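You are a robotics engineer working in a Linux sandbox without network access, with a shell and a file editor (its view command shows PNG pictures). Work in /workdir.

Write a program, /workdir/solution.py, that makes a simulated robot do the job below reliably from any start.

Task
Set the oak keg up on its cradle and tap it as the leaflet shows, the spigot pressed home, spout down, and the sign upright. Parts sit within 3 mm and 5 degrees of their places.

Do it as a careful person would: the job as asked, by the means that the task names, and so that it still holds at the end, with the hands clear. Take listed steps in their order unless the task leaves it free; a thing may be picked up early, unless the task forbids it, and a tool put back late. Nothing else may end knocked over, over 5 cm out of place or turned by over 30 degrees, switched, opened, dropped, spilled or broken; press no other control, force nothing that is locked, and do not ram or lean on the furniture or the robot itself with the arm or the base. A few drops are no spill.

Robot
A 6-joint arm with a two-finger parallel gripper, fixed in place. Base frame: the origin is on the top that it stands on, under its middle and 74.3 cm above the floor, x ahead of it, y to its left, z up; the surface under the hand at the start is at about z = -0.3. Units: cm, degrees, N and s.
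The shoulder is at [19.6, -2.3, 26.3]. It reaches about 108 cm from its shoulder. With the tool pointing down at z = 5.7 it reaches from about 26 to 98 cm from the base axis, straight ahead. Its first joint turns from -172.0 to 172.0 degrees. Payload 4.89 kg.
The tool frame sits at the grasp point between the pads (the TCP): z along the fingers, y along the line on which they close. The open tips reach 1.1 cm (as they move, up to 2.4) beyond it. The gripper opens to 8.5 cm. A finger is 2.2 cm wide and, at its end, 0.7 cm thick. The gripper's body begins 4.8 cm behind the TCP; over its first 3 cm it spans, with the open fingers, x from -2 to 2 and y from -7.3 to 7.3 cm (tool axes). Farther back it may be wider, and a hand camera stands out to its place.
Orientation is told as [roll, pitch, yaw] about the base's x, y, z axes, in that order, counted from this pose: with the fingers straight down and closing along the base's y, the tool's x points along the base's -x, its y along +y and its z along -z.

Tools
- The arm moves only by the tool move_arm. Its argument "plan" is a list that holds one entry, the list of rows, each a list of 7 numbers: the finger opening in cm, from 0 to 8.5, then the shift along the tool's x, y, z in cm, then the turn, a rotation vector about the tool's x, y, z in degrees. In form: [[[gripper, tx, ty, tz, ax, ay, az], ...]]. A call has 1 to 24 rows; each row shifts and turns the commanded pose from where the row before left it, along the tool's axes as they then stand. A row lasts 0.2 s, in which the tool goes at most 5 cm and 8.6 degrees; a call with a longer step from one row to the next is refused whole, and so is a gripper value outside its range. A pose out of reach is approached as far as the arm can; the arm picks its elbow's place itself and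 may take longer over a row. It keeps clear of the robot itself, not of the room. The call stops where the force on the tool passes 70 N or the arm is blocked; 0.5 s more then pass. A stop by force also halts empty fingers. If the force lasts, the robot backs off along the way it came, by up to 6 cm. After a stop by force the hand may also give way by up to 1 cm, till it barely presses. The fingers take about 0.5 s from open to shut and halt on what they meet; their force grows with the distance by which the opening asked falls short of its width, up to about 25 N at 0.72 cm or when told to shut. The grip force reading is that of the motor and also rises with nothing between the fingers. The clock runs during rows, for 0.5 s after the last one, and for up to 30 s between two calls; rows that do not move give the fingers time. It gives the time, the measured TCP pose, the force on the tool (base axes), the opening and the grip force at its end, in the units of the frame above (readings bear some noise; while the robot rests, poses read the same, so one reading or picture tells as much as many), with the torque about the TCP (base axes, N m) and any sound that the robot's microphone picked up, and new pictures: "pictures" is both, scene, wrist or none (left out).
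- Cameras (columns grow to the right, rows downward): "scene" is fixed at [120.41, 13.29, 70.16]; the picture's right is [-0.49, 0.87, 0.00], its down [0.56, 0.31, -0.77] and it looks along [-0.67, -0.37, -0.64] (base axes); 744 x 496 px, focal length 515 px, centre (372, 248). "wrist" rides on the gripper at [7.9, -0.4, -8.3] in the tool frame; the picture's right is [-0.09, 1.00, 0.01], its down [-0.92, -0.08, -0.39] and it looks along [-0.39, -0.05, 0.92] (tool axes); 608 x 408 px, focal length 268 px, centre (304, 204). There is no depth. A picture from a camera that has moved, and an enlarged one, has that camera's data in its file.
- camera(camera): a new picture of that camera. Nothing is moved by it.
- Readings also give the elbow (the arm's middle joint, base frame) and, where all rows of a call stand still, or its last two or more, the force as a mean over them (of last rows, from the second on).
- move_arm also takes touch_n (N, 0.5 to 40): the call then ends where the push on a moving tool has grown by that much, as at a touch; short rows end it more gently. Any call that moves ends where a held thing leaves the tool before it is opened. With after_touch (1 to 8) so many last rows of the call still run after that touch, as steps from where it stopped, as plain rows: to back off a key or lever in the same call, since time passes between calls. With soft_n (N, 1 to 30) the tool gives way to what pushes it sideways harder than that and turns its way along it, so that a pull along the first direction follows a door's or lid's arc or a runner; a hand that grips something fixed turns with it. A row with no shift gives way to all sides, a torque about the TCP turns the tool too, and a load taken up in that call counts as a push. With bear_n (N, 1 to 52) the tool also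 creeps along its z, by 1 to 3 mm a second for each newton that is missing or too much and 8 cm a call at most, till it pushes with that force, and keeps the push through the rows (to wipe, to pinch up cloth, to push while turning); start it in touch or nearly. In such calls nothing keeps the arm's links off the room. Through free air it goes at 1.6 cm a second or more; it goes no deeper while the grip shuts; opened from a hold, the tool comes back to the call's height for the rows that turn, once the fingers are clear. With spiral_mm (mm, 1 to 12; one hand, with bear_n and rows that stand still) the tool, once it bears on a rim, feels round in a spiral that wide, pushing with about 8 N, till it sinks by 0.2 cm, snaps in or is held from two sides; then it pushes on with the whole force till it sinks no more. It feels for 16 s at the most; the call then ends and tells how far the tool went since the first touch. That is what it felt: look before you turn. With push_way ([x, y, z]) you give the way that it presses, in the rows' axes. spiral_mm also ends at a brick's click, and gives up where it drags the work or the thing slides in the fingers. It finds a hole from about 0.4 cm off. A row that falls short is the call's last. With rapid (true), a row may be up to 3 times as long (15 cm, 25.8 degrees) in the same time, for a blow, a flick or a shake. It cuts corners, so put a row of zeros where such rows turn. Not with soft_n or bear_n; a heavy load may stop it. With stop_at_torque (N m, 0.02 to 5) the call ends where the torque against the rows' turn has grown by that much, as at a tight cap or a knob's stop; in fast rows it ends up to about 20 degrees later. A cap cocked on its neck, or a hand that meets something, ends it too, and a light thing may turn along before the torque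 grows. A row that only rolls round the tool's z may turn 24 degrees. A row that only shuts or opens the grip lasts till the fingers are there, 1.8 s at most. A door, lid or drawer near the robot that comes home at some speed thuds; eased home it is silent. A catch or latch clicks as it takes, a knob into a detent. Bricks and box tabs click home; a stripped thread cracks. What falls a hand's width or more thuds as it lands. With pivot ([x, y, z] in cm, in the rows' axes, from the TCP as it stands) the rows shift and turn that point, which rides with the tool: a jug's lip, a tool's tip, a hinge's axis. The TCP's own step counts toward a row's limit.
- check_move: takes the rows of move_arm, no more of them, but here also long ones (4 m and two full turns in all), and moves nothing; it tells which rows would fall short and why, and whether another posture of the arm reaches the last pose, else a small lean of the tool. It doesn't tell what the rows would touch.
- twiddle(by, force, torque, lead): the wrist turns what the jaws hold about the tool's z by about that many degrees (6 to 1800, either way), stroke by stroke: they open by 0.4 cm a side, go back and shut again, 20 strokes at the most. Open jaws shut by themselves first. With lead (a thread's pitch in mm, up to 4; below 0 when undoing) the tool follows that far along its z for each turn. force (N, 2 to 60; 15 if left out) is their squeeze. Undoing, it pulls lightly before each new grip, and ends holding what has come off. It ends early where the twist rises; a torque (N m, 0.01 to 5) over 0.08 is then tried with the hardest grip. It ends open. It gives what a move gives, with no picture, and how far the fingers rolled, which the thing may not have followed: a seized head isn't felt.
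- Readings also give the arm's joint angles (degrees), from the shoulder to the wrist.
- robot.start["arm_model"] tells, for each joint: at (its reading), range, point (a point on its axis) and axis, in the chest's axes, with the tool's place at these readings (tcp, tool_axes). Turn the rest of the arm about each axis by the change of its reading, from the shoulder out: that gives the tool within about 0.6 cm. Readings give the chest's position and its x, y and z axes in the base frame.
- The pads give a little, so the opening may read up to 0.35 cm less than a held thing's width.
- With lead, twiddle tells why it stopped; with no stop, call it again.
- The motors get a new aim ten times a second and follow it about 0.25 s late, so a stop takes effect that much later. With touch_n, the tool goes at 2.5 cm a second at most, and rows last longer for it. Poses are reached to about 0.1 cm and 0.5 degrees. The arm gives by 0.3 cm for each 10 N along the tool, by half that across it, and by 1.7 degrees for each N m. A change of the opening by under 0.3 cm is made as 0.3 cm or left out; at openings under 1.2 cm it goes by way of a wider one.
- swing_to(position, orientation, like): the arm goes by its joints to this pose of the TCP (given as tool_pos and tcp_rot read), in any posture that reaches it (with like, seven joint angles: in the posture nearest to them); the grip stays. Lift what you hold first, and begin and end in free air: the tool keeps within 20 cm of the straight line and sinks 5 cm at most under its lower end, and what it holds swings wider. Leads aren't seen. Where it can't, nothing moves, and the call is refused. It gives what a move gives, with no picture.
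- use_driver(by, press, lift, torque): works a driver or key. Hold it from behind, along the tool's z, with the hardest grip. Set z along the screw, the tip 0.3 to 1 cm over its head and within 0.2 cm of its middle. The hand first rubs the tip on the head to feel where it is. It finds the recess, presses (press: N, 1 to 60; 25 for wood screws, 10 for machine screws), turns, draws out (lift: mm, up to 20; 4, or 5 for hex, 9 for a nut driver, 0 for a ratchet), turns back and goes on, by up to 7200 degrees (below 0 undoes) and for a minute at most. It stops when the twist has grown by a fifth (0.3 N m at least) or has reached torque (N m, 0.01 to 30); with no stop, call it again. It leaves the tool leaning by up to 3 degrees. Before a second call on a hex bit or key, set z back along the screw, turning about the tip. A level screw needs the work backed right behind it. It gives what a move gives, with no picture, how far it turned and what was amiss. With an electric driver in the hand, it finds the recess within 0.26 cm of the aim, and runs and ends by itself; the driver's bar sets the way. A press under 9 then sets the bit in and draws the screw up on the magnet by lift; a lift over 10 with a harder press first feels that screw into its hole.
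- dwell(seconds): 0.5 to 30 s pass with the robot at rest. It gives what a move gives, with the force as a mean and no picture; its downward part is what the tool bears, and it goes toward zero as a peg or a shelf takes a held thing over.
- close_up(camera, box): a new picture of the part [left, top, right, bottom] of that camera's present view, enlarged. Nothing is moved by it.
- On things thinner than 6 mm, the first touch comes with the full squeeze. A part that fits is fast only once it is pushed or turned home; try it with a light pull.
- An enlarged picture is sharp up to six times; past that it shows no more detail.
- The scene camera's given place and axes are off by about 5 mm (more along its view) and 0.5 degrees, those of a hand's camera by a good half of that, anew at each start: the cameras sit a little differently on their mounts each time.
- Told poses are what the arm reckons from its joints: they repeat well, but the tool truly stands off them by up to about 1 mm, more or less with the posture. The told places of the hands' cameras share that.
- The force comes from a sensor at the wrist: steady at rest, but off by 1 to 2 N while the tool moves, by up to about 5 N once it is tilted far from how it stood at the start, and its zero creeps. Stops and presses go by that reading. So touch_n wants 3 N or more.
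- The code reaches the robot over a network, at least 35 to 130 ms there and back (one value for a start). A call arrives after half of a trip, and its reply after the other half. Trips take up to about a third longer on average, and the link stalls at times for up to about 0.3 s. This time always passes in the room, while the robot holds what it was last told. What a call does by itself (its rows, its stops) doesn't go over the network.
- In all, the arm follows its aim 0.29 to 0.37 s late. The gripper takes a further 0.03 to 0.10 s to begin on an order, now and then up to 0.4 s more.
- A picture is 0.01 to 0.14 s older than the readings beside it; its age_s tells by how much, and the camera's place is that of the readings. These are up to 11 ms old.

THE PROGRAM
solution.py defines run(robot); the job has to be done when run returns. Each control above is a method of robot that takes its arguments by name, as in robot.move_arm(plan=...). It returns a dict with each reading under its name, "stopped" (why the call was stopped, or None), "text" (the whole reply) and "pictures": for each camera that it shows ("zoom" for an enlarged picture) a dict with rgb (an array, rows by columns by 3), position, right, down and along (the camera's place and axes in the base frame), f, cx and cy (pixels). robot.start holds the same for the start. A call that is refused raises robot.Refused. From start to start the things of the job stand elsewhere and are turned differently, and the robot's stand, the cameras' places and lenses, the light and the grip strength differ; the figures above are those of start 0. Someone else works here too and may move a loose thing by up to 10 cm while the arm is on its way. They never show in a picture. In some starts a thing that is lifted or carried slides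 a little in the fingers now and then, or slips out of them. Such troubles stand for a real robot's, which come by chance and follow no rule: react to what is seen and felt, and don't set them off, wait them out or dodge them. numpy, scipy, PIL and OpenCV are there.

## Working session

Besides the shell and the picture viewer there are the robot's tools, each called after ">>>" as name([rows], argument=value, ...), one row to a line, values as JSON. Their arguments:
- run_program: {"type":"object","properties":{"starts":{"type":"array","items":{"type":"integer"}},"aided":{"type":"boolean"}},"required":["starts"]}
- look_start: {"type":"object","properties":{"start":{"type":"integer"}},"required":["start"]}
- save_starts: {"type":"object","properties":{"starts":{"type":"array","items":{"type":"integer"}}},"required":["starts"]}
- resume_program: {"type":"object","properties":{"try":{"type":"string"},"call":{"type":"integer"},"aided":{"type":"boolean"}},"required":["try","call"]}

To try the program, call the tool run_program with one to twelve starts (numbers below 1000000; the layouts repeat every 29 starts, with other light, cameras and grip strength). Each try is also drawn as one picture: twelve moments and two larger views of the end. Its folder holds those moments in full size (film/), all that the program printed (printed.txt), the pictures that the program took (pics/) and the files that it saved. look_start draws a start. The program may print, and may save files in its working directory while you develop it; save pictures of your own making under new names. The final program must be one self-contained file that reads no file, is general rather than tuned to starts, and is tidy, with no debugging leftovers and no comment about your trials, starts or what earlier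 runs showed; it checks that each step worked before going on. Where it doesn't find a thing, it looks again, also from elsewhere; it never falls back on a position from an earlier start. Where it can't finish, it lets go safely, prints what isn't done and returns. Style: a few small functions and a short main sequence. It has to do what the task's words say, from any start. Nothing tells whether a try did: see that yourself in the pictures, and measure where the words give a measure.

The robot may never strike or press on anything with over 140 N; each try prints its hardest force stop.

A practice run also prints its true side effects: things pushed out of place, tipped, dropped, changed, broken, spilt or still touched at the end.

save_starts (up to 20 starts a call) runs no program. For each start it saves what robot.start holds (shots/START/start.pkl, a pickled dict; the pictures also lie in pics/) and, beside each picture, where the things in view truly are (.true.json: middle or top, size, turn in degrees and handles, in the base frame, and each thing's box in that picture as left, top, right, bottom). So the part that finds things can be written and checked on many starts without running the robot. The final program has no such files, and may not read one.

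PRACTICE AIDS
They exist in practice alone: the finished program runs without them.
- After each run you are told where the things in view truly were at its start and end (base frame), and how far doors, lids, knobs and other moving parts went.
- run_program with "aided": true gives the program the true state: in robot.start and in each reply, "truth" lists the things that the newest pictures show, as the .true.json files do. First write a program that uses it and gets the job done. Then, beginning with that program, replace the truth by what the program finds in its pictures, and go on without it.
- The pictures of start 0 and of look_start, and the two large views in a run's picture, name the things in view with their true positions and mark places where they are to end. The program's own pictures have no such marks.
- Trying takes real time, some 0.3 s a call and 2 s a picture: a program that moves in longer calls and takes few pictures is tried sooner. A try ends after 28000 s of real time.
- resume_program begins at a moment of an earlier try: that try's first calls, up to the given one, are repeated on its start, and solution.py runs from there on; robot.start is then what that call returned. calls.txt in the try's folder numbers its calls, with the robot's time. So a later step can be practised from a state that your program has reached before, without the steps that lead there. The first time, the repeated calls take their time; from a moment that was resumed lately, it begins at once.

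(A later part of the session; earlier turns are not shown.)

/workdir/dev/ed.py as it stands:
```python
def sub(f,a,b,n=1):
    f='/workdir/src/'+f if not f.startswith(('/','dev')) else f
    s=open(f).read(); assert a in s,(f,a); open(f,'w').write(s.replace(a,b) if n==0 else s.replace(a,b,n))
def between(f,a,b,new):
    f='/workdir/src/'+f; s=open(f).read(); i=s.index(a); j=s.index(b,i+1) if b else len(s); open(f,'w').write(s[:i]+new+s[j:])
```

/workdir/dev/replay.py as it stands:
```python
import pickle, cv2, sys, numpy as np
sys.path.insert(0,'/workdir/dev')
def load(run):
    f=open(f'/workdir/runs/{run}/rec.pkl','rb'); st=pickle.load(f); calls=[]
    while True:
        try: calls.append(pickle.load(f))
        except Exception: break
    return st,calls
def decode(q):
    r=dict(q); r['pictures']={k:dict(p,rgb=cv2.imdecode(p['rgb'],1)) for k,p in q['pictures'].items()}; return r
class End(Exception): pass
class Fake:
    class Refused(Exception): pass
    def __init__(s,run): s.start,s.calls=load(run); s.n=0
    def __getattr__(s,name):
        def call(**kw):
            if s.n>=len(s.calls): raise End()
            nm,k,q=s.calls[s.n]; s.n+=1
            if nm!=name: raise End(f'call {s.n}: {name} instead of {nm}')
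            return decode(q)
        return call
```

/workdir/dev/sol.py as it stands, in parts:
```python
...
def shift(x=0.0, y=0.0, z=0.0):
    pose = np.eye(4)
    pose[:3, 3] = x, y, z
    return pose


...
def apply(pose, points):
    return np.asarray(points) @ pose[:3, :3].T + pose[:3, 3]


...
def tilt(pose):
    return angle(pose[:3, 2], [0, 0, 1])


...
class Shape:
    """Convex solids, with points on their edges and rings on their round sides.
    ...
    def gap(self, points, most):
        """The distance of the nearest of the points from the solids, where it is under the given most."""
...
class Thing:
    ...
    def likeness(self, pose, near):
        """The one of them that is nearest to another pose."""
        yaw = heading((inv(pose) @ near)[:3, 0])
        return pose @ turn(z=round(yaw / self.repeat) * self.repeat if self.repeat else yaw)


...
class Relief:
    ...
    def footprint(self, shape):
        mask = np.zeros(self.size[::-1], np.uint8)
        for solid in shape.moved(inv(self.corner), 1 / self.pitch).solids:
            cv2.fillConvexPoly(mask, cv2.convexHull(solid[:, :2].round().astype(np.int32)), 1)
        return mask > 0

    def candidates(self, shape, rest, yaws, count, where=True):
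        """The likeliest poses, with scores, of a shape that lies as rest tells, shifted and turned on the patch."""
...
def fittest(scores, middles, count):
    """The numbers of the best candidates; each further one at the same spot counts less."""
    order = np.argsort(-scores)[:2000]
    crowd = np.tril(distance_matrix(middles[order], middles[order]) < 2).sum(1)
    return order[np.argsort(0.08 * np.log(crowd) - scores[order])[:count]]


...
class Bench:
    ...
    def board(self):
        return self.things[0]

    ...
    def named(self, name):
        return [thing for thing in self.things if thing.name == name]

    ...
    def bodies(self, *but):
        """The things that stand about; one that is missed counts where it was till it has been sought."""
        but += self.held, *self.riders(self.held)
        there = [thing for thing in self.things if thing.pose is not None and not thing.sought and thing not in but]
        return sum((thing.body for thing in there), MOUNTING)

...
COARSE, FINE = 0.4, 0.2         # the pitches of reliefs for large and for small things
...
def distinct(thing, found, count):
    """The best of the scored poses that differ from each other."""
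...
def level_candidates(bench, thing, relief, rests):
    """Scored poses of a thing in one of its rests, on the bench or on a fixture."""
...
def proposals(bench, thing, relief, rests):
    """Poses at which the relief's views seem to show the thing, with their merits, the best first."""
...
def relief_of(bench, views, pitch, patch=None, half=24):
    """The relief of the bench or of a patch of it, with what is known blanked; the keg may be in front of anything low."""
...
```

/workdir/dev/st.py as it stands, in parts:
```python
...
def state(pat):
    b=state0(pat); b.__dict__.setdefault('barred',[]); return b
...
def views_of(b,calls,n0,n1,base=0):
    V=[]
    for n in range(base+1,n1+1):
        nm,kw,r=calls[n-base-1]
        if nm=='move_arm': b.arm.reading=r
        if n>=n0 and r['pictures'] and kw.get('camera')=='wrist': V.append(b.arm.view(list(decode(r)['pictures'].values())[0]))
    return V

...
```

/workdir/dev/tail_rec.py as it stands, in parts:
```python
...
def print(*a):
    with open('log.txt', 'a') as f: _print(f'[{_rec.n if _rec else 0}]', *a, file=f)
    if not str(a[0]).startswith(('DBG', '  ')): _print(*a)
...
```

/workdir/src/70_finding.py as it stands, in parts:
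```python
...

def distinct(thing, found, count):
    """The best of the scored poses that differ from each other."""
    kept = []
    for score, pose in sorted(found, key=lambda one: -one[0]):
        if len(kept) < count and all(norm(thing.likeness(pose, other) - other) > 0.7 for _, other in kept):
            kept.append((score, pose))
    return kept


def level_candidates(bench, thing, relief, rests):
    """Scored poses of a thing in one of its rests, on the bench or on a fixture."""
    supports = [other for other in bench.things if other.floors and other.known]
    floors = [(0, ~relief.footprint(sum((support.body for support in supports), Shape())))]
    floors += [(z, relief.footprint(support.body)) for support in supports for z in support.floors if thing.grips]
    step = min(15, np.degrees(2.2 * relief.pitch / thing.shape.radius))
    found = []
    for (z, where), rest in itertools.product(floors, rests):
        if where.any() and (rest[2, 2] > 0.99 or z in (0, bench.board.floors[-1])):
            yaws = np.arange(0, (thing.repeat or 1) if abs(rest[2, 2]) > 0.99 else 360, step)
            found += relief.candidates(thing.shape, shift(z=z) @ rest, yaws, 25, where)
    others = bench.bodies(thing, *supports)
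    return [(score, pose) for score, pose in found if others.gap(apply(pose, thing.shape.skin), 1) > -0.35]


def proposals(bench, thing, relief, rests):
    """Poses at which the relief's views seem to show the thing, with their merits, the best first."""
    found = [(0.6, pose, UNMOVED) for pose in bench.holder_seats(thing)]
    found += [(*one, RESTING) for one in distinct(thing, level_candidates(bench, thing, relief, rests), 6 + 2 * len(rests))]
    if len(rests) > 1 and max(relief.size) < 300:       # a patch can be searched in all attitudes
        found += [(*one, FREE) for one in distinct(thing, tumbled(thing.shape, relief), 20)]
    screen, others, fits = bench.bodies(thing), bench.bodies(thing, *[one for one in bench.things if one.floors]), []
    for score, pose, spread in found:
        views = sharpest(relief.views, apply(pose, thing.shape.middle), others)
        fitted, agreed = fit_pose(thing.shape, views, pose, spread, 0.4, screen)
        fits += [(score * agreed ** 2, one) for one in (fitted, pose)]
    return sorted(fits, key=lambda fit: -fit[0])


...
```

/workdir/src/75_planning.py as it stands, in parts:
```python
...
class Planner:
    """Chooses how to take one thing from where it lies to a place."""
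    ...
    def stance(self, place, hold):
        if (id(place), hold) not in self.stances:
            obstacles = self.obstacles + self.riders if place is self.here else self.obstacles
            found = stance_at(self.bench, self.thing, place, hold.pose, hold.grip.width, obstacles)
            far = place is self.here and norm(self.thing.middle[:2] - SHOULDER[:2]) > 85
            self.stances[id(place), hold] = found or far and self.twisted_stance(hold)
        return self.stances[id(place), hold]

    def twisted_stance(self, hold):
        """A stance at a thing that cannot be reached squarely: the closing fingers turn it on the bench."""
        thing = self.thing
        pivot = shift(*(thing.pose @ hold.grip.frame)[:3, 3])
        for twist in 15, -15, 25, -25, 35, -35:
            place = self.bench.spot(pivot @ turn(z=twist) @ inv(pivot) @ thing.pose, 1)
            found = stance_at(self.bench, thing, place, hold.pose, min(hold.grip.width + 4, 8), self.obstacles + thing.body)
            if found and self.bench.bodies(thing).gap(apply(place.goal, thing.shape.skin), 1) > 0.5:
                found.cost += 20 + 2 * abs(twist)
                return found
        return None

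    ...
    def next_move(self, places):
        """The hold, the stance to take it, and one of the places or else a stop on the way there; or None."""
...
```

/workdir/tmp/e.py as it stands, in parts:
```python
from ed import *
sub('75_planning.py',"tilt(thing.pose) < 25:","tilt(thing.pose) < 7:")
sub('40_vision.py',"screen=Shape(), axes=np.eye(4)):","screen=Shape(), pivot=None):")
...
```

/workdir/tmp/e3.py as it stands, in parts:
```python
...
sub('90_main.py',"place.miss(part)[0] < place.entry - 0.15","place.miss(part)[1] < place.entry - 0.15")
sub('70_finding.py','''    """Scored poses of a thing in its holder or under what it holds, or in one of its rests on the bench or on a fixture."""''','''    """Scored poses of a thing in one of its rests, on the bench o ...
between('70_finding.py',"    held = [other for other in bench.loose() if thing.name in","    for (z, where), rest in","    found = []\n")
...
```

View /workdir/tmp/a.png

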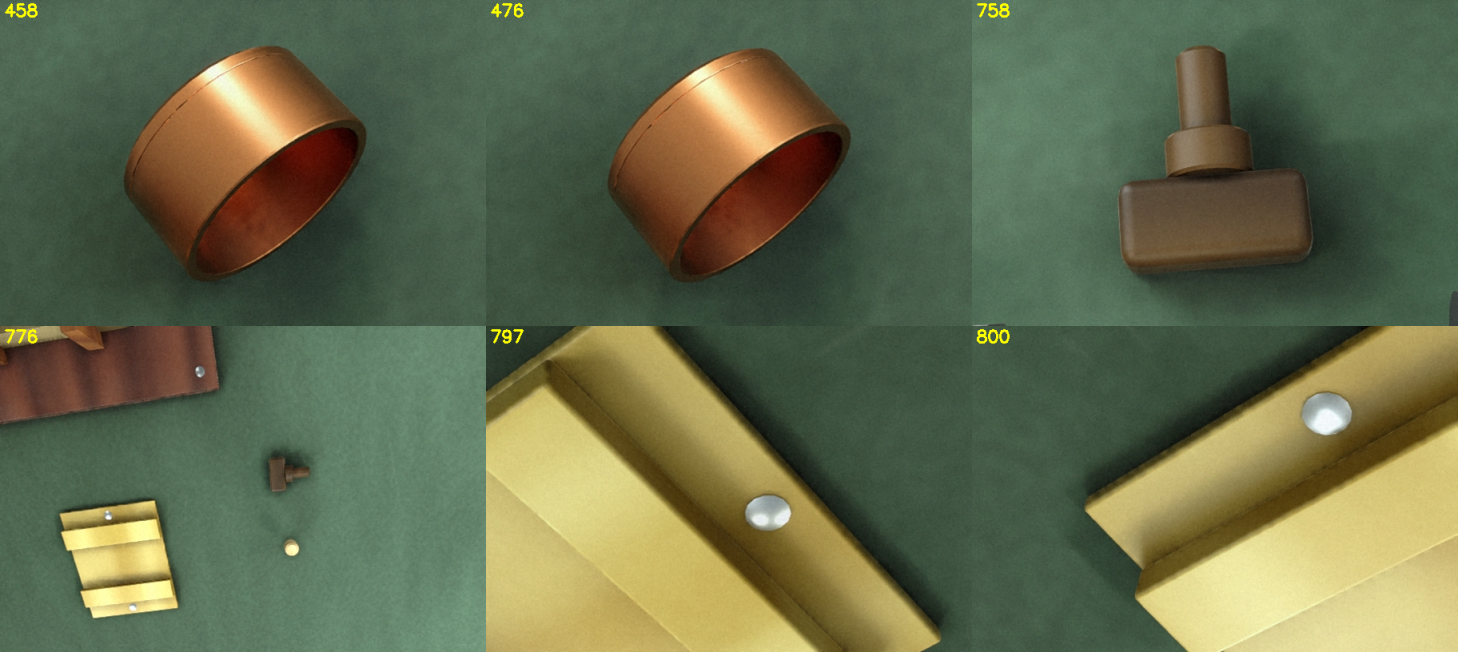

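```bash
cd /workdir && sed -n 176,295p src/40_vision.py; cat > dev/t1.py <<'E'
from st import *
b=state('038_start0/state_752*'); calls=load('038_start0')[1]
h=b.named('handle')[0]; h.known=False
V=views_of(b,calls,773,788); print(len(V),[c[0][:4] for c in calls[772:794]])
R=relief_of(b,V,FINE,h.middle)
for m,p in proposals(b,h,R,h.rests)[:16:2]: print(round(m,3),apply(p,h.shape.middle),round(tilt(p)))
L=distinct(h,level_candidates(b,h,R,h.rests),40)
print([(round(float(s),2),apply(p,h.shape.middle)[:2].round().tolist(),round(tilt(p))) for s,p in L][:24])
E
./P dev/t1.py
```

```text
class Relief:
    """The level and upright edges on which several views agree, at each height over a patch of the bench."""

    def __init__(self, views, frame, half_x, half_y, pitch, screen=Shape()):
        self.views, self.pitch, self.corner = views, pitch, frame @ shift(-half_x, -half_y)
        self.size = round(2 * half_x / pitch), round(2 * half_y / pitch)
        self.layers, self.sources = {}, []
        for view in views:
            zoom = pitch * view.focal / (inv(frame) @ view.pose)[2, 3]
            tones = cv2.GaussianBlur(view.tones, (0, 0), np.clip(0.35 * zoom, 0.1, 5))
            self.sources.append((view, np.dstack([tones, view.weights(screen) * np.float32(min(zoom, 2) / 1.5)])))

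    def layer(self, level):
        if level not in self.layers:
            self.layers[level] = self.compute_layer(level)
        return self.layers[level]

    def compute_layer(self, level):
        total = np.zeros((3, *self.size[::-1]), np.float32)
        count = np.full((2, *self.size[::-1]), 0.5, np.float32)
        for view, image in self.sources:
            plane = inv(view.pose) @ self.corner @ shift(z=level * self.pitch)
            lens = np.array([[view.focal, 0, view.centre[0] - 0.5], [0, view.focal, view.centre[1] - 0.5], [0, 0, 1]])
            image = cv2.warpPerspective(image, lens @ plane[:3, [0, 1, 3]] * [self.pitch, self.pitch, 1], self.size,
                                        flags=cv2.INTER_LINEAR | cv2.WARP_INVERSE_MAP)
            left, top, width, height = cv2.boundingRect((image[..., 3] > 0).astype(np.uint8))
            if width and height:
                rows, columns = slice(top, top + height), slice(left, left + width)
                weight = image[rows, columns, 3]
                a, b = cv2.split(squared_gradient(image[rows, columns, :3], 0.9))
                gain = weight / (cv2.magnitude(a, b) + 10)
                eye = (inv(plane)[:3, 3] / self.pitch).astype(np.float32)
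                y, x = (np.float32(axis) - at for axis, at in zip(np.ogrid[rows, columns], eye[1::-1]))
                aslant = 1 / (x * x + y * y + 0.1 * eye[2] ** 2)
                total[:, rows, columns] += gain * [a, b, aslant * (a * (y * y - x * x) - 2 * b * x * y)]
                count[:, rows, columns] += weight, weight * aslant * (x * x + y * y)
        return total / count[[0, 0, 1]]

    def match(self, edges):
        """How well edge points suit the layers, for every shift of them."""
        total = np.zeros(self.size[::-1], np.float32)
        height, width = total.shape
        places = (edges[:, :3] / self.pitch).round().astype(int)
        for (x, y, level), weights in zip(places, np.c_[-doubled(edges[:, 3:5]), edges[:, 5] ** 8]):
            part = total[max(-y, 0):height - max(y, 0), max(-x, 0):width - max(x, 0)]
            for image, weight in zip(self.layer(level), weights):
                if abs(weight) > 0.1 and abs(x) < width and abs(y) < height:
                    cv2.scaleAdd(image[max(y, 0):height + min(y, 0), max(x, 0):width + min(x, 0)], weight, part, part)
        return total / len(edges)

    def footprint(self, shape):
        mask = np.zeros(self.size[::-1], np.uint8)
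        for solid in shape.moved(inv(self.corner), 1 / self.pitch).solids:
            cv2.fillConvexPoly(mask, cv2.convexHull(solid[:, :2].round().astype(np.int32)), 1)
        return mask > 0

    def candidates(self, shape, rest, yaws, count, where=True):
        """The likeliest poses, with scores, of a shape that lies as rest tells, shifted and turned on the patch."""
        lying = shape.moved(rest)
        sky = lying.middle + [0, 0, 1000]
        edges = lying.outline(sky)
        edges = edges[~lying.hides(sky, edges[:, :3] + [0, 0, 0.9], 0.05)]
        edges = np.r_[edges, lying.edges[(np.abs(lying.edges[:, 5]) > 0.95) & (lying.edges[:, 2] > 1.5)]]
        edges = edges[::len(edges) // 100 + 1]
        best = np.full(self.size[::-1], -1, np.float32)
        best_yaw = np.zeros_like(best)
        for yaw in yaws:
            score = self.match(Shape(edges=edges).moved(turn(z=yaw)).edges)
            length = (turn(z=yaw)[1::-1, 0] * (np.ptp(edges[:, 0]) + 0.5) / self.pitch).round().astype(int)
            runs_on = np.minimum(np.roll(score, length, (0, 1)), np.roll(score, -length, (0, 1)))
            score -= 0.8 * np.maximum(runs_on, 0)       # a long line is no part
            best_yaw[score > best] = yaw
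            best = np.maximum(best, score)
        peaks = np.argwhere((best == maximum_filter(best * where, 7)) & (best > 0.1))
        peaks = sorted(map(tuple, peaks), key=lambda peak: -best[peak])[:count]
        return [(best[y, x], self.corner @ shift(x * self.pitch, y * self.pitch) @ turn(z=best_yaw[y, x]) @ rest)
                for y, x in peaks]


def suitability(shape, volume, pitch, turns, middles):
    """How well the shape's outline from above suits a stack of layers, for many attitudes and places of its middle."""
    axes = np.float32(turns.as_matrix())
    edges = shape.outlines[(axes[:, 2] @ SIDES.T).argmax(1)]
    edges = (edges.reshape(len(axes), -1, 3) @ axes.swapaxes(1, 2)).reshape(edges.shape)
    points = edges[..., :3] + np.float32(middles[:, None])
    cells = np.ravel_multi_index((points / pitch + 0.5).astype(np.int32).T, volume.shape[:3], mode='clip').T
    shown = volume.reshape(-1, 3)[cells]
    suits = shown[..., 2] * edges[..., 5] ** 8 - (shown[..., :2] * doubled(edges[..., 3:5])).sum(2)
    return suits.mean(1) + np.minimum(points[..., 2].min(1), 0)


def fittest(scores, middles, count):
    """The numbers of the best candidates; each further one at the same spot counts less."""
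    order = np.argsort(-scores)[:2000]
    crowd = np.tril(distance_matrix(middles[order], middles[order]) < 2).sum(1)
    return order[np.argsort(0.08 * np.log(crowd) - scores[order])[:count]]


def tumbled(shape, relief):
    """The likeliest poses, with scores, of a shape that may lie any way: random ones, bred to suit the relief."""
    levels = range(int((6 + shape.radius) / relief.pitch))
    volume = np.array([relief.layer(level) for level in levels]).transpose(3, 2, 0, 1).copy()
    random, count, brood = np.random.default_rng(0), 40000, 30
    strength = norm(volume[..., :2], axis=3).astype(float) ** 6 + 1e-9
    cells = np.unravel_index(random.choice(strength.size, count, p=strength.ravel() / strength.sum()), strength.shape)
    turns = Rotation.random(count, random_state=0)
    middles = np.transpose(cells) * relief.pitch - turns.apply(random.choice(shape.skin, count) - shape.middle)
    scores, best = suitability(shape, volume, relief.pitch, turns, middles), np.arange(count)
    levers = np.sqrt((1 - np.eye(3)) @ np.ptp(shape.corners, axis=0) ** 2) / 2
    for keep in np.geomspace(400, 60, 30).astype(int):
        parents = np.repeat(best[fittest(scores[best], middles[best], keep)], brood)
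        steps = random.normal(size=(keep * brood, 6)) * random.integers(2, size=(keep * brood, 6))
        steps *= np.tile(np.geomspace(0.02, 0.3 * shape.radius, brood) - 0.02, keep)[:, None]
        middles = middles[parents] + turns[parents].apply(steps[:, :3])
        turns = turns[parents] * Rotation.from_rotvec(steps[:, 3:] / levers)
        scores = suitability(shape, volume, relief.pitch, turns, middles)
        best = scores.reshape(keep, brood).argmax(1) + brood * np.arange(keep)
    return [(scores[i], relief.corner @ shift(*middles[i]) @ turn(*turns[i].as_rotvec(degrees=True)) @ shift(*-shape.middle))
            for i in best]
8 ['chec', 'move', 'came', 'clos', 'chec', 'move', 'came', 'clos', 'chec', 'move', 'came', 'clos', 'chec', 'move', 'came', 'clos', 'chec', 'move', 'clos', 'chec', 'move', 'clos']
0.094 [ 73.61 -23.07   0.78] 1
0.068 [ 73.54 -22.96   0.04] 6
0.063 [ 73.82 -28.3    0.87] 2
0.05 [ 73.63 -23.03   1.88] 2
0.049 [ 73.06 -25.12   1.03] 23
0.048 [ 55.82 -14.78   7.91] 7
0.045 [ 73.51 -24.78   0.76] 13
0.044 [ 82.49 -20.52  -0.87] 0
[(0.47, [61.0, -15.0], 0), (0.45, [61.0, -14.0], 0), (0.44, [61.0, -14.0], 0), (0.43, [61.0, -15.0], 0), (0.42, [59.0, -16.0], 0), (0.42, [73.0, -23.0], 0), (0.42, [73.0, -24.0], 0), (0.41, [73.0, -29.0], 0), (0.4, [62.0, -15.0], 0), (0.39, [62.0, -15.0], 0), (0.38, [60.0, -16.0], 0), (0.38, [60.0, -16.0], 0), (0.38, [81.0, -20.0], 0), (0.37, [82.0, -20.0], 0), (0.37, [62.0, -13.0], 0), (0.37, [59.0, -18.0], 0), (0.37, [61.0, -13.0], 0), (0.36, [59.0, -14.0], 0), (0.35, [72.0, -8.0], 98), (0.35, [59.0, -18.0], 0), (0.35, [76.0, -20.0], 0), (0.34, [62.0, -14.0], 0), (0.32, [72.0, -29.0], 0), (0.32, [63.0, -25.0], 0)]
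```

```bash
cd /workdir && cat > dev/t2.py <<'E'
from ed import *
between('70_finding.py','def distinct','def proposals','''def distinct(thing, found, count):
    """The fittest of the scored poses that differ from each other."""
    scores, poses = [], []
    for score, pose in sorted(found, key=lambda one: -one[0]):
        if all(norm(thing.likeness(pose, other) - other) > 0.7 for other in poses):
            scores.append(score)
            poses.append(pose)
    middles = np.reshape([apply(pose, thing.shape.middle) for pose in poses], (-1, 3))
    return [(scores[i], poses[i]) for i in fittest(np.array(scores), middles, count)]


def level_candidates(bench, thing, relief, rest):
    """Scored poses of a thing in one of its rests, on the bench or on a fixture."""
    supports = [other for other in bench.things if other.floors and other.known]
    floors = [(0, ~relief.footprint(sum((support.body for support in supports), Shape())))]
    floors += [(z, relief.footprint(support.body)) for support in supports for z in support.floors if thing.grips]
    step, upright = min(15, np.degrees(2.2 * relief.pitch / thing.shape.radius)), rest[2, 2] > 0.99
    yaws = np.arange(0, (thing.repeat or 1) if abs(rest[2, 2]) > 0.99 else 360, step)
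    found = [one for z, where in floors if where.any() and (upright or z in (0, bench.board.floors[-1]))
             for one in relief.candidates(thing.shape, shift(z=z) @ rest, yaws, 25, where)]
    others = bench.bodies(thing, *supports)
    found = [(score, pose) for score, pose in found if others.gap(apply(pose, thing.shape.skin), 1) > -0.35]
    return distinct(thing, found, 8 if upright else 4)


''')
sub('70_finding.py',"for one in distinct(thing, level_candidates(bench, thing, relief, rests), 6 + 2 * len(rests))]","for rest in rests for one in level_candidates(bench, thing, relief, rest)]")
sub('75_planning.py',"self.stances[id(place), hold] = found or far and self.twisted_stance(hold)","self.stances[id(place), hold] = found or far and hold.grip.width < 2.7 and self.twisted_stance(hold)")
sub('75_planning.py',"A stance at a thing that cannot be reached squarely","A stance at a narrow thing that cannot be reached squarely")
E
./P dev/t2.py && ./build.sh && sed -i '/^L=distinct/,$d' dev/t1.py && time ./P dev/t1.py | head -4; cat > dev/t3.py <<'E'
from st import *
import time
for n in 452,514,559:
    b=state(f'038_start0/state_{n}*'); s=b.named('dish')[0]; t=time.time()
    r=Planner(b,s).next_move([s.place]); print(r and (r[0].grip.width,r[0].cost,r[1].cost,r[2] is s.place),time.time()-t)
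E
./P dev/t3.py
```

```text
8 ['chec', 'move', 'came', 'clos', 'chec', 'move', 'came', 'clos', 'chec', 'move', 'came', 'clos', 'chec', 'move', 'came', 'clos', 'chec', 'move', 'clos', 'chec', 'move', 'clos']
0.137 [71.71 -7.78  0.57] 95
0.094 [ 73.61 -23.07   0.78] 1
0.068 [ 73.54 -22.96   0.04] 6
(np.float64(4.454260712958062), 70.0, np.float64(0.0), False) 24.969583749771118
(np.float64(4.454260712958062), np.float64(122.17115357719571), np.float64(46.98907219161651), False) 24.484140872955322
(np.float64(4.454260712958062), np.float64(48.0), np.float64(0.0), True) 0.5595908164978027
real	0m10.128s
user	0m9.564s
sys	0m0.314s
```

```bash
cd /workdir && (./P dev/plan_all.py 0 1 2 3 4 5 6 7 8 9 > /tmp/p1.txt 2>&1 &  ./P dev/plan_all.py 10 11 12 13 14 15 16 17 18 19 > /tmp/p2.txt 2>&1; wait); cut -c1-260 /tmp/p1.txt /tmp/p2.txt
```

```text
0 rail:0/0/0 rail:0/0/0 saddle:18/34/4 saddle:80/15/8L40 dish:0/0/9 keg:0/0/0 spigot:0/3/6 handle:9/0/7 bung:4/9/12 peg:0/0/8 sign:0/1/9
1 rail:0/0/0 rail:0/0/0 saddle:0/0/0 saddle:10/3/2 dish:4/0/12 keg:0/4/0 spigot:0/2/6 handle:9/0/6 bung:0/0/8 peg:0/0/8 sign:0/0/7
2 rail:0/0/0 rail:0/0/0 saddle:0/0/0 saddle:4/4/0 dish:0/2/9 keg:0/0/0 spigot:0/2/6 handle:5/0/10 bung:0/0/8 peg:0/8/8 sign:4/16/4
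3 rail:0/3/0 rail:0/0/0 saddle:10/26/2 saddle:4/61/0F dish:0/0/9 keg:0/0/0 spigot:0/3/6 handle:28/26/5 bung:53/0/8L30 peg:0/0/8 sign:0/11/8
4 rail:0/12/0 rail:0/0/0 saddle:0/6/0 saddle:10/7/2 dish:0/0/9 keg:0/0/0 spigot:0/3/6 handle:NONE bung:30/3/11 peg:0/1/8 sign:4/3/9
5 rail:0/0/0 rail:0/0/0 saddle:0/0/0 saddle:0/6/0 dish:38/6/8L30 keg:18/7/0 spigot:0/2/6 handle:5/32/10 bung:0/0/8 peg:0/0/8 sign:0/0/7
6 rail:4/2/9 rail:12/0/27 saddle:0/0/5 saddle:4/0/20 dish:38/0/19L30 keg:0/16/0 spigot:0/3/67F handle:9/0/46 bung:0/0/8 peg:0/0/8 sign:114/17/72FL10
7 rail:0/0/0 rail:4/15/0 saddle:0/0/0 saddle:0/0/0 dish:0/0/9 keg:0/0/0 spigot:0/3/6 handle:5/0/11 bung:0/0/8 peg:4/17/12 sign:4/0/5
8 rail:4/0/14 rail:4/7/5 saddle:0/0/11 saddle:4/0/29 dish:0/0/70F keg:0/11/4 spigot:0/2/66F handle:63/0/43L20 peg:0/2/8 sign:23/0/20
9 rail:0/0/0 rail:0/0/0 saddle:0/0/0 saddle:10/4/1 dish:4/0/12 keg:0/4/0 spigot:0/3/6 handle:5/0/11 bung:4/0/12 peg:0/0/8 sign:0/0/9
10 rail:4/0/0 rail:0/0/0 saddle:0/0/0 saddle:55/97/12TL20 dish:4/0/12 keg:0/0/0 spigot:0/3/6 handle:5/18/10 bung:4/11/12 peg:4/2/12 sign:4/14/5
11 rail:0/0/0 rail:0/0/0 saddle:0/0/0 saddle:12/19/1 dish:0/0/9 keg:0/0/0 spigot:0/2/6 handle:5/0/9 bung:0/0/8 peg:30/2/10 sign:4/19/4
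12 rail:10/16/0 rail:0/5/0 saddle:10/30/2 saddle:0/0/0 dish:0/3/9 keg:0/0/0 spigot:0/2/6 handle:15/7/4 bung:0/0/8 peg:0/4/8 sign:4/0/6
13 rail:0/0/0 rail:0/3/0 saddle:4/28/0 saddle:10/9/2 dish:0/0/9 keg:0/0/0 spigot:0/3/6 handle:15/67/11F bung:0/0/8 peg:30/16/11 sign:0/8/28
14 rail:0/7/0 rail:0/0/0 saddle:18/7/4 saddle:22/29/9 dish:30/15/5 keg:0/0/0 spigot:0/2/6 handle:5/0/9 bung:0/0/8 peg:0/1/8 sign:4/14/5
15 rail:0/2/0 rail:10/7/0 saddle:4/0/0 saddle:133/9/29L60 dish:30/0/4 keg:0/0/0 spigot:0/2/7 handle:5/19/9 bung:0/0/8 peg:30/10/10 sign:4/0/4
16 rail:4/7/0 rail:4/23/0 saddle:0/0/0 saddle:0/0/0 dish:0/0/9 keg:0/0/0 spigot:0/3/6 handle:9/6/7 bung:63/11/8L40(5s) peg:0/10/8 sign:0/1/7
17 rail:0/0/0 rail:4/4/0 saddle:0/0/0 saddle:71/33/1L10 dish:0/0/9 keg:0/0/0 spigot:0/3/6 handle:NONE bung:0/3/8 peg:0/0/8 sign:4/18/5
18 rail:0/0/0 rail:0/1/0 saddle:0/8/0 saddle:10/9/2 dish:0/0/9 keg:0/0/0 spigot:0/2/6 handle:33/83/4FL40 bung:0/0/8 peg:30/35/11 sign:4/8/4
19 rail:0/0/0 rail:4/6/0 saddle:0/9/0 saddle:0/0/0 dish:0/0/9 keg:0/0/0 spigot:0/3/6 handle:15/0/5 bung:0/0/8 peg:4/0/12 sign:4/0/5
```

```bash
cd /workdir && cat > dev/t3.py <<'E'
from st import *
import time
for pat in '036_start4/state_*handle*','037_start17/state_*handle*':
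  for f in sorted(glob.glob('/workdir/runs/'+pat)):
    b=state(f[14:]); s=b.named('handle')[0]; t=time.time()
    r=Planner(b,s).next_move([s.place]); print(f[14:],round(tilt(s.pose)),r and (r[0].grip.width,r[0].cost,r[1].cost,r[2] is s.place),time.time()-t)
E
./P dev/t3.py > /tmp/p1.txt & ./P dev/bench_survey.py 038_start0 038_start6 038_start3 2>&1 | cut -c1-250 | tail -12; wait; cat /tmp/p1.txt
```

```text
038_start0 rac.35/.05 rai.36/.06 rai.35/.06 sad.33/.04 sad.25/.02 sta.27/.05 spi.36/.04 sig.31/.09 dis.66/.02 bun.34/.01 peg.42/.02 han.27/.04
038_start6 rac.35/.06 rai.37/.04 rai.32/.04 sad.38/.07 sad.36/.06 sta.46/.02 spi.32/.04 sig.30/.10 dis.35/.03 bun.56/.01 peg.44/.03 han.00/.14!
038_start3 rac.34/.08 rai.45/.17 rai.39/.17 sad.52/.23 sad.32/.09 sta.28/.07 spi.38/.04 sig.31/.09 dis.59/.05 bun.55/.01 peg.50/.04 han.44/.07
036_start4/state_459_handle.pkl 0 (np.float64(3.2106933393633494), np.float64(5.0), np.float64(0.0), True) 0.27201342582702637
037_start17/state_409_handle.pkl 0 (np.float64(3.19723336235745), np.float64(33.0), np.float64(1.0547431308298059), False) 17.095531225204468
```

```bash
cd /workdir && ./S 037_start17 | tail -3; W=110 ./L 037_start17 | grep "before handle"
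```

```text
  470 the fingers did not get the bung 502:bung 551:peg J 608:sign final handle [0.09 0.09 2.77] True 
  668 The keg is set up and tapped. 
  668 real 806 s, robot 671 s, cpu 94
[415] before handle [-0.04 -0.06 -0. -0.15 0.14 0.13] 0.91 lean 20 cost 30 95
```

>>> run_program(starts=[6,9,12,14,15,17], aided=true)

```text
start 6: the program ran to its end; ended at 1058 s after 700 calls; force stops 0; side effects: none; picture: runs/039_start6/film.png
truly, at the start (base frame, cm): cradle rail middle [28.8, -29.6, 1.5], turned 176.0 degrees; cradle saddle middle [31.0, -35.0, 2.2], turned 5.0 degrees; cradle rail middle [25.7, -42.9, 1.5], turned 21.0 degrees; cradle saddle middle [31.2, -60.7, 2.2], turned -72.0 degrees; small oak keg middle [33.3, 9.9, 7.2], turned -89.0 degrees; spigot handle middle [44.3, -53.5, 2.0], turned -83.0 degrees; wooden bung middle [41.9, 30.7, 0.8], turned -157.0 degrees; vent peg middle [49.8, -44.6, 1.2], turned 150.0 degrees; copper drip dish middle [25.0, 29.1, 0.7], turned -110.0 degrees; chalk sign middle [37.7, -21.1, 3.7], turned -175.0 degrees; wooden spigot middle [48.2, -31.7, 2.6], turned -89.0 degrees; keg leaflet middle [63.6, -11.8, 12.0], turned -95.0 degrees
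truly, at the end (base frame, cm): cradle rail middle [34.7, -10.8, 2.2], turned -179.0 degrees; cradle saddle middle [30.5, -15.2, 4.1], turned 91.0 degrees; cradle rail middle [34.9, -19.4, 2.2], turned -179.0 degrees; cradle saddle middle [39.1, -15.1, 4.1], turned -89.0 degrees; small oak keg middle [34.8, -15.1, 11.0], turned -89.0 degrees; spigot handle middle [24.0, -15.3, 8.9], turned 91.0 degrees; wooden bung middle [34.8, -15.2, 18.2], turned 140.0 degrees; vent peg middle [34.9, -15.3, 19.6], turned 68.0 degrees; copper drip dish middle [24.0, -15.4, 1.5], turned -74.0 degrees; chalk sign middle [22.6, -21.7, 2.9], turned 90.0 degrees; wooden spigot middle [26.2, -15.3, 6.7], turned -89.0 degrees; keg leaflet middle [63.6, -11.8, 12.0], turned -95.0 degrees
there is no way to put the spigot there
The keg is set up and tapped.
real 992 s, robot 810 s, cpu 123

start 9: the program ran to its end; ended at 980 s after 656 calls; force stops 0; side effects: none; picture: runs/039_start9/film.png
truly, at the start (base frame, cm): cradle rail middle [76.8, -25.1, 1.2], turned -114.0 degrees; cradle saddle middle [49.2, -25.7, 1.9], turned -6.0 degrees; cradle rail middle [85.2, -43.9, 1.2], turned -36.0 degrees; cradle saddle middle [100.1, -19.1, 1.9], turned 147.0 degrees; small oak keg middle [38.9, 7.6, 6.8], turned -43.0 degrees; spigot handle middle [58.9, 6.8, 1.2], turned -30.0 degrees; wooden bung middle [29.3, 24.4, 0.5], turned -24.0 degrees; vent peg middle [65.0, -37.5, 0.9], turned -42.0 degrees; copper drip dish middle [40.9, -6.1, 0.4], turned -47.0 degrees; chalk sign middle [92.4, -28.2, 2.3], turned -43.0 degrees; wooden spigot middle [79.3, -10.4, 2.3], turned -43.0 degrees; keg leaflet middle [76.9, 12.8, 12.1], turned -43.0 degrees
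truly, at the end (base frame, cm): cradle rail middle [61.0, -11.5, 1.9], turned -133.0 degrees; cradle saddle middle [55.1, -11.8, 3.7], turned -43.0 degrees; cradle rail middle [54.9, -5.8, 1.9], turned 47.0 degrees; cradle saddle middle [60.8, -5.6, 3.7], turned 137.0 degrees; small oak keg middle [58.0, -8.6, 10.5], turned -43.0 degrees; spigot handle middle [50.8, -16.3, 8.5], turned 137.0 degrees; wooden bung middle [58.0, -8.7, 17.6], turned 53.0 degrees; vent peg middle [58.1, -8.9, 18.9], turned 110.0 degrees; copper drip dish middle [50.8, -16.3, 1.2], turned -120.0 degrees; chalk sign middle [54.4, -21.7, 2.6], turned -43.0 degrees; wooden spigot middle [52.3, -14.8, 6.3], turned -43.0 degrees; keg leaflet middle [76.9, 12.8, 12.1], turned -43.0 degrees
the saddle has slipped out
The keg is set up and tapped.
real 925 s, robot 761 s, cpu 110

start 12: the program ran to its end; ended at 991 s after 674 calls; force stops 0; side effects: none; picture: runs/039_start12/film.png
truly, at the start (base frame, cm): cradle rail middle [32.4, -10.9, 1.6], turned -94.0 degrees; cradle saddle middle [6.1, -32.4, 2.3], turned -167.0 degrees; cradle rail middle [9.0, -52.2, 1.6], turned -164.0 degrees; cradle saddle middle [24.4, -54.6, 2.3], turned 76.0 degrees; small oak keg middle [73.5, -31.9, 7.6], turned 179.0 degrees; spigot handle middle [22.9, -21.9, 1.6], turned -112.0 degrees; wooden bung middle [72.5, -9.9, 0.9], turned -67.0 degrees; vent peg middle [20.9, -33.6, 1.3], turned -76.0 degrees; copper drip dish middle [81.7, -21.3, 0.8], turned -34.0 degrees; chalk sign middle [9.8, -40.6, 2.7], turned 179.0 degrees; wooden spigot middle [31.6, -45.4, 2.7], turned 179.0 degrees
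truly, at the end (base frame, cm): cradle rail middle [44.1, -32.5, 2.4], turned 89.0 degrees; cradle saddle middle [48.7, -28.1, 4.3], turned 179.0 degrees; cradle rail middle [53.0, -32.7, 2.4], turned -91.0 degrees; cradle saddle middle [48.5, -37.1, 4.3], turned -1.0 degrees; small oak keg middle [48.6, -32.5, 11.5], turned 179.0 degrees; spigot handle middle [48.8, -21.4, 9.3], turned 0.0 degrees; wooden bung middle [48.6, -32.6, 18.9], turned -91.0 degrees; vent peg middle [48.6, -32.6, 20.3], turned -173.0 degrees; copper drip dish middle [48.7, -21.3, 1.6], turned 55.0 degrees; chalk sign middle [42.1, -19.7, 3.1], turned -1.0 degrees; wooden spigot middle [48.8, -23.6, 7.0], turned 179.0 degrees
the dish is not where it was
The keg is set up and tapped.
real 960 s, robot 801 s, cpu 102

start 14: the program ran to its end; ended at 886 s after 617 calls; force stops 0; side effects: none; picture: runs/039_start14/film.png
truly, at the start (base frame, cm): cradle rail middle [39.4, -14.3, 1.1], turned -105.0 degrees; cradle saddle middle [30.7, -7.0, 1.8], turned -158.0 degrees; cradle rail middle [23.8, -49.5, 1.1], turned 61.0 degrees; cradle saddle middle [15.4, -26.1, 1.8], turned 3.0 degrees; small oak keg middle [78.0, -22.6, 7.0], turned 178.0 degrees; spigot handle middle [36.0, -27.2, 1.1], turned 97.0 degrees; wooden bung middle [65.8, -31.4, 0.4], turned 124.0 degrees; vent peg middle [30.1, -37.4, 0.8], turned 31.0 degrees; copper drip dish middle [101.4, -30.6, 0.3], turned -97.0 degrees; chalk sign middle [14.1, -30.7, 2.2], turned 178.0 degrees; wooden spigot middle [35.9, -35.7, 2.2], turned 178.0 degrees
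truly, at the end (base frame, cm): cradle rail middle [48.5, -22.9, 1.9], turned -92.0 degrees; cradle saddle middle [52.8, -27.5, 3.8], turned -2.0 degrees; cradle rail middle [57.3, -23.1, 1.9], turned 88.0 degrees; cradle saddle middle [53.1, -18.6, 3.8], turned -2.0 degrees; small oak keg middle [53.0, -22.9, 11.0], turned 178.0 degrees; spigot handle middle [53.3, -11.8, 8.8], turned -1.0 degrees; wooden bung middle [53.0, -23.0, 18.4], turned -80.0 degrees; vent peg middle [53.0, -23.0, 19.8], turned 143.0 degrees; copper drip dish middle [53.4, -11.7, 1.1], turned 166.0 degrees; chalk sign middle [46.6, -10.1, 2.6], turned -2.0 degrees; wooden spigot middle [53.2, -14.1, 6.5], turned 178.0 degrees
The keg is set up and tapped.
real 922 s, robot 767 s, cpu 95

start 15: the program ran to its end; ended at 1129 s after 774 calls; force stops 0; side effects: none; picture: runs/039_start15/film.png
truly, at the start (base frame, cm): cradle rail middle [62.1, -24.7, 1.8], turned 94.0 degrees; cradle saddle middle [15.6, -35.6, 2.6], turned -95.0 degrees; cradle rail middle [28.1, -20.3, 1.8], turned -104.0 degrees; cradle saddle middle [1.3, -31.3, 2.6], turned -102.0 degrees; small oak keg middle [72.6, -37.0, 7.9], turned 176.0 degrees; spigot handle middle [14.6, -47.9, 1.9], turned 44.0 degrees; wooden bung middle [69.8, -21.3, 1.1], turned 10.0 degrees; vent peg middle [42.1, -46.4, 1.5], turned -87.0 degrees; copper drip dish middle [90.7, -47.8, 1.0], turned 86.0 degrees; chalk sign middle [8.5, -42.5, 3.0], turned 176.0 degrees; wooden spigot middle [30.1, -48.4, 3.0], turned 176.0 degrees; keg leaflet middle [64.3, -62.6, 13.0], turned 173.0 degrees
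truly, at the end (base frame, cm): cradle rail middle [43.0, -36.1, 2.6], turned 86.0 degrees; cradle saddle middle [47.9, -31.9, 4.6], turned 176.0 degrees; cradle rail middle [52.0, -36.8, 2.6], turned 86.0 degrees; cradle saddle middle [47.2, -41.0, 4.6], turned 176.0 degrees; small oak keg middle [47.5, -36.4, 11.8], turned 176.0 degrees; spigot handle middle [48.3, -25.2, 9.7], turned 176.0 degrees; wooden bung middle [47.5, -36.5, 19.4], turned -130.0 degrees; vent peg middle [47.5, -36.6, 20.8], turned -79.0 degrees; copper drip dish middle [48.4, -25.3, 1.8], turned 38.0 degrees; chalk sign middle [41.7, -23.1, 3.4], turned -5.0 degrees; wooden spigot middle [48.2, -27.4, 7.3], turned 176.0 degrees
there is no way to put the saddle there
The keg is set up and tapped.
real 1038 s, robot 860 s, cpu 117

start 17: the program ran to its end; ended at 1018 s after 692 calls; force stops 0; side effects: none; picture: runs/039_start17/film.png
truly, at the start (base frame, cm): cradle rail middle [24.5, -86.8, 1.7], turned -84.0 degrees; cradle saddle middle [29.6, -75.6, 2.4], turned -102.0 degrees; cradle rail middle [2.4, -61.1, 1.7], turned -15.0 degrees; cradle saddle middle [49.1, -87.8, 2.4], turned 62.0 degrees; small oak keg middle [30.0, -26.5, 7.4], turned -95.0 degrees; spigot handle middle [27.4, -97.5, 1.7], turned -116.0 degrees; wooden bung middle [10.8, -47.5, 1.0], turned 111.0 degrees; vent peg middle [24.0, -72.9, 1.4], turned 134.0 degrees; copper drip dish middle [42.3, -17.7, 0.9], turned -64.0 degrees; chalk sign middle [34.8, -90.7, 2.8], turned -95.0 degrees; wooden spigot middle [40.7, -69.4, 2.8], turned -95.0 degrees; keg leaflet middle [60.0, -54.8, 12.6], turned -104.0 degrees
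truly, at the end (base frame, cm): cradle rail middle [29.2, -47.4, 2.4], turned -5.0 degrees; cradle saddle middle [33.1, -52.0, 4.2], turned -95.0 degrees; cradle rail middle [28.5, -55.8, 2.4], turned -5.0 degrees; cradle saddle middle [24.6, -51.2, 4.2], turned -95.0 degrees; small oak keg middle [28.9, -51.6, 11.1], turned -95.0 degrees; spigot handle middle [18.4, -50.7, 9.0], turned 85.0 degrees; wooden bung middle [29.0, -51.6, 18.2], turned 110.0 degrees; vent peg middle [29.0, -51.7, 19.5], turned -98.0 degrees; copper drip dish middle [18.4, -50.6, 1.7], turned -62.0 degrees; chalk sign middle [16.3, -56.9, 3.1], turned 86.0 degrees; wooden spigot middle [20.5, -50.9, 6.8], turned -95.0 degrees
The keg is set up and tapped.
real 985 s, robot 805 s, cpu 124
```

```bash
cd /workdir && ./S 039 | grep -v "real\|tapped" | cut -c1-330; for s in 9 6; do W=110 ./L 039_start$s | sed -n '/==== bung/,$p' | grep "inspected\|also bung\|also peg\|final [bpk]\|over" | head -22; done
```

```text
## 039_start12
keg.84 o.27 rac.88 rai.9 rai.88 sad.91 sad.93 sta.85 spi.96 sig.91 dis.91 o.80 bun.95 peg.94 han.93 dis.95 o.80 | hold min 0.79
170:rail spiral 205:rail spiral 240:saddle 273:saddle 306:dish 
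  312 the dish is not where it was 346:dish 378:keg 411:spigot <snap> pull -0.29 pull -0.14 456:handle 505:bung 554:peg J J 614:sign 
## 039_start14
keg.84 o.0 rac.85 rai.91 rai.89 sad.93 sad.94 sta.82 spi.96 sig.88 dis.96 o.80 bun.94 peg.95 han.95 | hold min 0.71
167:rail 197:rail spiral 229:saddle 261:saddle spiral 294:dish 325:keg 360:spigot <snap> pull -0.23 404:handle 453:bung 501:peg 559:sign 
## 039_start15
keg.86 o.29 rac.9 rai.89 rai.86 sad.95 sad.93 sta.8 spi.95 sig.91 dis.96 o.80 bun.94 peg.9 han t.64 han t.08 han.92 | hold min 0.73
184:rail 216:rail 248:rail 278:saddle 
  288 there is no way to put the saddle there 307:saddle 340:saddle spiral 373:dish 408:dish[0.11 0.14 4.99] 439:keg 472:spigot J J <snap> pull -0.18 pull -0.06 520:handle 570:bung 622:peg J 678:keg[0.22 0.23 0.37] 716:sign 
## 039_start17
keg.83 o.0 rac.9 rai.89 rai.87 sad.9 sad.88 sta.84 spi.96 sig.9 dis.93 o.80 bun.95 peg.93 han.95 | hold min 0.72
164:rail spiral 197:rail spiral 231:saddle 262:saddle 296:dish 331:dish[0.1 0.13 5.19] 363:keg 394:spigot <snap> pull -0.32 pull -0.20 441:handle 472:handle 521:bung 567:peg 624:sign 
## 039_start6
keg.85 o.0 rac.88 rai.84 rai.89 sad.92 sad.88 sta.86 spi.94 sig.9 dis.93 o.80 bun.92 peg.93 han t han.34 t.83 | hold min 0.61
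173:rail 202:rail 232:rail spiral 266:saddle 297:saddle 327:dish spiral 364:keg 396:spigot 
  406 there is no way to put the spigot there 425:spigot J <snap> pull -0.34 478:handle J 539:bung 588:peg 641:sign 
## 039_start9
keg.88 o.0 rac.88 rai.94 rai.92 sad.92 sad.91 sta.85 spi.96 sig.92 dis.95 o.80 bun.95 peg.92 han.94 | hold min 0.7
163:rail spiral 199:rail 230:saddle 262:saddle 
  274 STOP stopped in row 11: the held thing left the tool; the commanded po 
  274 the saddle has slipped out 309:saddle 339:dish 370:keg 400:spigot <snap> pull -0.31 pull -0.10 446:handle 495:bung 541:peg J 598:sign final bung [0.02 0.17 3.74] True 
[512] over [0. -0. 1.67 0.19 -0.04 0.] [-0.6 0.7 -0.4]
[514] over [-0.06 0.02 1.26 0.2 -0.05 0.] [-0.8 1.5 0.6]
[541] inspected bung [-0.06 -0.08 0.04 -0.22 -3.53 -0.01]
[562] over [-0.01 0.02 2.19 0.22 -0.11 0.] [-0.4 -0.3 0.]
[565] over [-0.03 -0.05 1.83 -0.22 -0.12 0.1] [-0.3 -0.1 0.6]
[598] also bung [-0.01 0.01 -0.01 -0.21 -0.27 -0.01] 0.86
[598] inspected peg [-0.02 -0.04 0.04 -0.26 -0.28 -0.]
[615] over [0. -0.13 1.42 -0.13 0.1 -0.19] [0.4 0.4 0.1]
[618] over [0.03 -0.01 1.06 -0.14 0.1 -0.21] [-0.2 -0.1 0.3]
[629] inspected sign [0.08 -0.01 -0.11 0.35 0.09 0.07]
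[642] also bung [0. -0.04 -0.01 -0.07 0.02 -0.] 0.87
[642] also peg [0.03 -0.03 0. -0.04 0.01 0.] 0.84
[656] final keg [0.09 0.09 0.18] True
[656] final bung [0.02 0.17 3.74] True
[656] final peg [0.05 0.06 0.34] True
[557] over [-0.03 -0.08 1.69 -0.32 0.27 0.] [0.2 -0.2 -0.3]
[560] over [0.03 -0.02 1.31 0.13 0.21 0.01] [-0.1 -0.1 0.]
[588] inspected bung [-0.09 0.09 0.08 0.9 -0.31 0.]
[608] over [-0. -0.03 2.28 -0.19 0.01 0.1] [0. -0.5 -0.1]
[610] over [0.01 0. 1.84 -0.19 0.01 0.] [-0.4 -0.5 -0.1]
[641] also bung [-0. 0.02 -0.08 -0.32 0.37 -0.01] 0.85
[641] inspected peg [0.01 0.05 0.01 0.1 0.56 -0.]
[659] over [-0.06 -0.03 1.51 -0.18 0.09 -0.04] [1.1 -1.2 0.4]
[662] over [-0.04 -0.03 1.06 -0.17 0.19 -0.02] [1.1 -1.7 1.]
[674] inspected sign [-0.03 0.03 -0.08 0.31 -0.17 -0.84]
[686] also bung [0. -0.01 -0.02 -0.24 0.09 0.02] 0.86
[686] also peg [0. -0. 0.01 0.06 0.01 -0.] 0.89
[700] final keg [0.12 0.13 0.26] True
[700] final bung [-0.01 0.08 0.44] True
[700] final peg [0.04 0.07 0.35] True
```

```bash
cd /workdir && python3 - <<'E'
import glob,re,collections,numpy as np
d=collections.defaultdict(list)
for f in sorted(glob.glob('/workdir/runs/03[0-9]*/log.txt')):
    for l in open(f):
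        if 'DBG final' in l:
            v=list(map(float,l[l.rindex('[')+1:l.rindex(']')].split())); d[l.split()[3]].append(v[-1])
for k,v in d.items(): print(k,len(v),np.round(np.sort(v)[::-1][:14],1),np.median(v))
E
W=110 ./L 039_start9 | sed -n '/^\[495\] ==== bung/,/==== peg/p' | grep -v register; W=110 ./L 039_start17 | sed -n '/^\[296\] ====/,/==== keg/p' | grep -v "register\|neigh"
```

```text
rail 76 [89.8  0.6  0.6  0.5  0.5  0.5  0.5  0.5  0.5  0.5  0.5  0.5  0.4  0.4] 0.26
saddle 76 [5.5 2.  0.5 0.5 0.4 0.4 0.3 0.3 0.3 0.3 0.3 0.3 0.3 0.3] 0.21
spigot 38 [174.8 174.7  40.6   4.7   4.7   1.3   1.3   1.1   1.    1.    1.    1.
   0.9   0.8] 0.675
dish 37 [0.8 0.7 0.7 0.6 0.6 0.6 0.5 0.5 0.5 0.5 0.5 0.5 0.5 0.4] 0.37
bung 38 [175.8   3.7   2.8   2.2   2.1   1.7   1.6   1.3   1.1   0.8   0.7   0.6
   0.6   0.6] 0.295
peg 38 [88.2  2.4  1.5  1.2  1.   0.7  0.7  0.7  0.7  0.6  0.5  0.5  0.5  0.5] 0.425
sign 38 [93.9  1.9  1.6  1.1  1.   1.   0.9  0.8  0.6  0.6  0.5  0.5  0.4  0.4] 0.315
handle 38 [99.1 88.  79.2 64.5 61.8 36.1  9.4  2.8  2.2  1.9  1.7  1.6  1.4  1.3] 0.93
keg 36 [177.7   1.6   1.5   0.7   0.6   0.4   0.4   0.4   0.4   0.4   0.4   0.4
   0.3   0.3] 0.245
[495] ==== bung [-17.1 46.84 0.17]
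[500] before bung [0.01 0. -0.02 0.06 -0.02 0.02] 0.9 lean 10 cost 19 0
[502] grip 2.76 2.79 [-0.7 0.46 0.36] None
[505] hold [0. -0.02 -0.02 -0. 1.06 0.] 0.79 0.79 0.81
[511] hold [0. 0.02 -0.02 0.12 0.19 0.] 0.84 0.87 0.82
[511] base [-0. 0.03 -0.01 -0.03 0.01 -0.04] 0.73
[512] over [0. -0. 1.67 0.19 -0.04 0.] [-0.6 0.7 -0.4]
[513] base [0.02 0.02 -0.02 -0.03 -0. -0.05] 0.64
[514] over [-0.06 0.02 1.26 0.2 -0.05 0.] [-0.8 1.5 0.6]
[515] step [-0.08 0.01 1.06] [0.2 -0.5 0.] 
[516] step [-0.05 -0.01 0.86] [0.4 0.3 0.] 
[517] step [-0.06 0. 0.64] [-0.2 -0.1 0.5] 
[518] step [-0.06 0. 0.64] [0.5 0.9 5.2] 
[519] step [-0.06 -0.01 0.62] [1.4 1.6 9.6] 
[520] step [-0.06 -0.02 0.59] [2.6 2.6 14.3] 
[521] step [-0.06 -0.05 0.28] [2.3 1.2 11.8] 
[522] step [-0.07 -0.05 0.27] [2.2 -0. 14.3] 
[523] step [-0.06 -0.05 0.19] [2.5 0.6 18.] 
[524] step [-0.09 -0.04 0.02] [2.9 1. 18.2] 
[525] step [-0.11 -0.04 -0.22] [2.9 0.9 18.5] 
[526] step [-0.13 -0.05 -0.28] [1.3 1.8 21.1] 
[527] step [-0.13 -0.05 -0.29] [1.4 3. 26.1] 
[528] step [-0.13 -0.06 -0.29] [2.2 3.9 30.8] 
[541] also keg [0.03 0.01 -0.04 -0.08 -0.06 0.01] 0.85
[541] seen bung [0.06 -0.04 0.3 -0.08 -3.61 0.17] 0.91
[541] inspected bung [-0.06 -0.08 0.04 -0.22 -3.53 -0.01]
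[541] ==== peg [-16.17 34.58 3.63]
[296] ==== dish [-0.79 40.79 0.12]
[302] before dish [0. 0.01 -0.01 0.07 -0.11 -0.03] 0.9 lean 0 cost 15 3
[304] grip 4.49 4.52 [0.1 0.47 0.41] None
[307] hold [0.02 0. 0.03 0.29 -0.38 0.] 0.89 0.83 0.9
[314] hold [-0.01 -0.01 -0. -0.32 0.43 -0.] 0.9 0.85 0.89
[314] base [-0.01 -0.03 0.03 -0.01 0. -0.04] 0.45
[315] over [0.03 0.02 1.4 -0.07 -0.12 -0.] [0.4 0.2 -0.2]
[316] base [-0.02 0.01 0.12 -0.01 0.02 0.09] 0.39
[318] over [-0.05 -0.01 1. -0.06 -0.02 0.] [-0.1 0.5 0.1]
[319] down [0.03 -0.02 0.21 -0.16 -0.12 0.] [-1.2 0.4 -0.7]
[320] down [0.04 -0.01 0.1 -0.06 -0.02 0.] [-0.5 0.2 -0.5]
[331] seen dish [-0.22 0.02 -0.12 0.09 5.23 -2.04] 0.93
[331] inspected dish [-0.19 -0. 0.1 -0.08 5.19 0.]
[331] ==== dish [0.1 0.13 5.19]
[336] before dish [-0.04 -0.03 0.04 -0.02 0.01 0.1] 0.88 lean 5 cost 19 9
[338] grip 4.49 4.52 [0.25 0.51 0.45] None
[341] hold [0.02 0. 0.08 0.48 -0.28 -0.02] 0.76 0.89 0.9
[348] hold [-0.02 0.01 0.01 -0.54 0.2 0.03] 0.92 0.9 0.92
[348] base [-0. -0.01 0.05 -0.02 0. -0.03] 0.37
[349] over [-0.01 0.01 1.45 -0.22 0.14 0.03] [0. 0. -0.5]
[350] base [-0.01 -0.01 0.1 -0.02 0.01 0.05] 0.39
[351] over [-0. 0.02 1.06 -0.12 0.14 -0.02] [-0.5 -0.1 -0.2]
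[352] down [-0. 0.01 -0.07 -0.22 0.14 0.] [0.1 -0.1 0.6]
[363] seen dish [-0.05 0. -0.12 0.19 0. -1.44] 0.92
[363] inspected dish [-0.05 0.02 -0.09 -0.04 0.12 0.]
[363] ==== keg [0.97 25.26 1.56]
```

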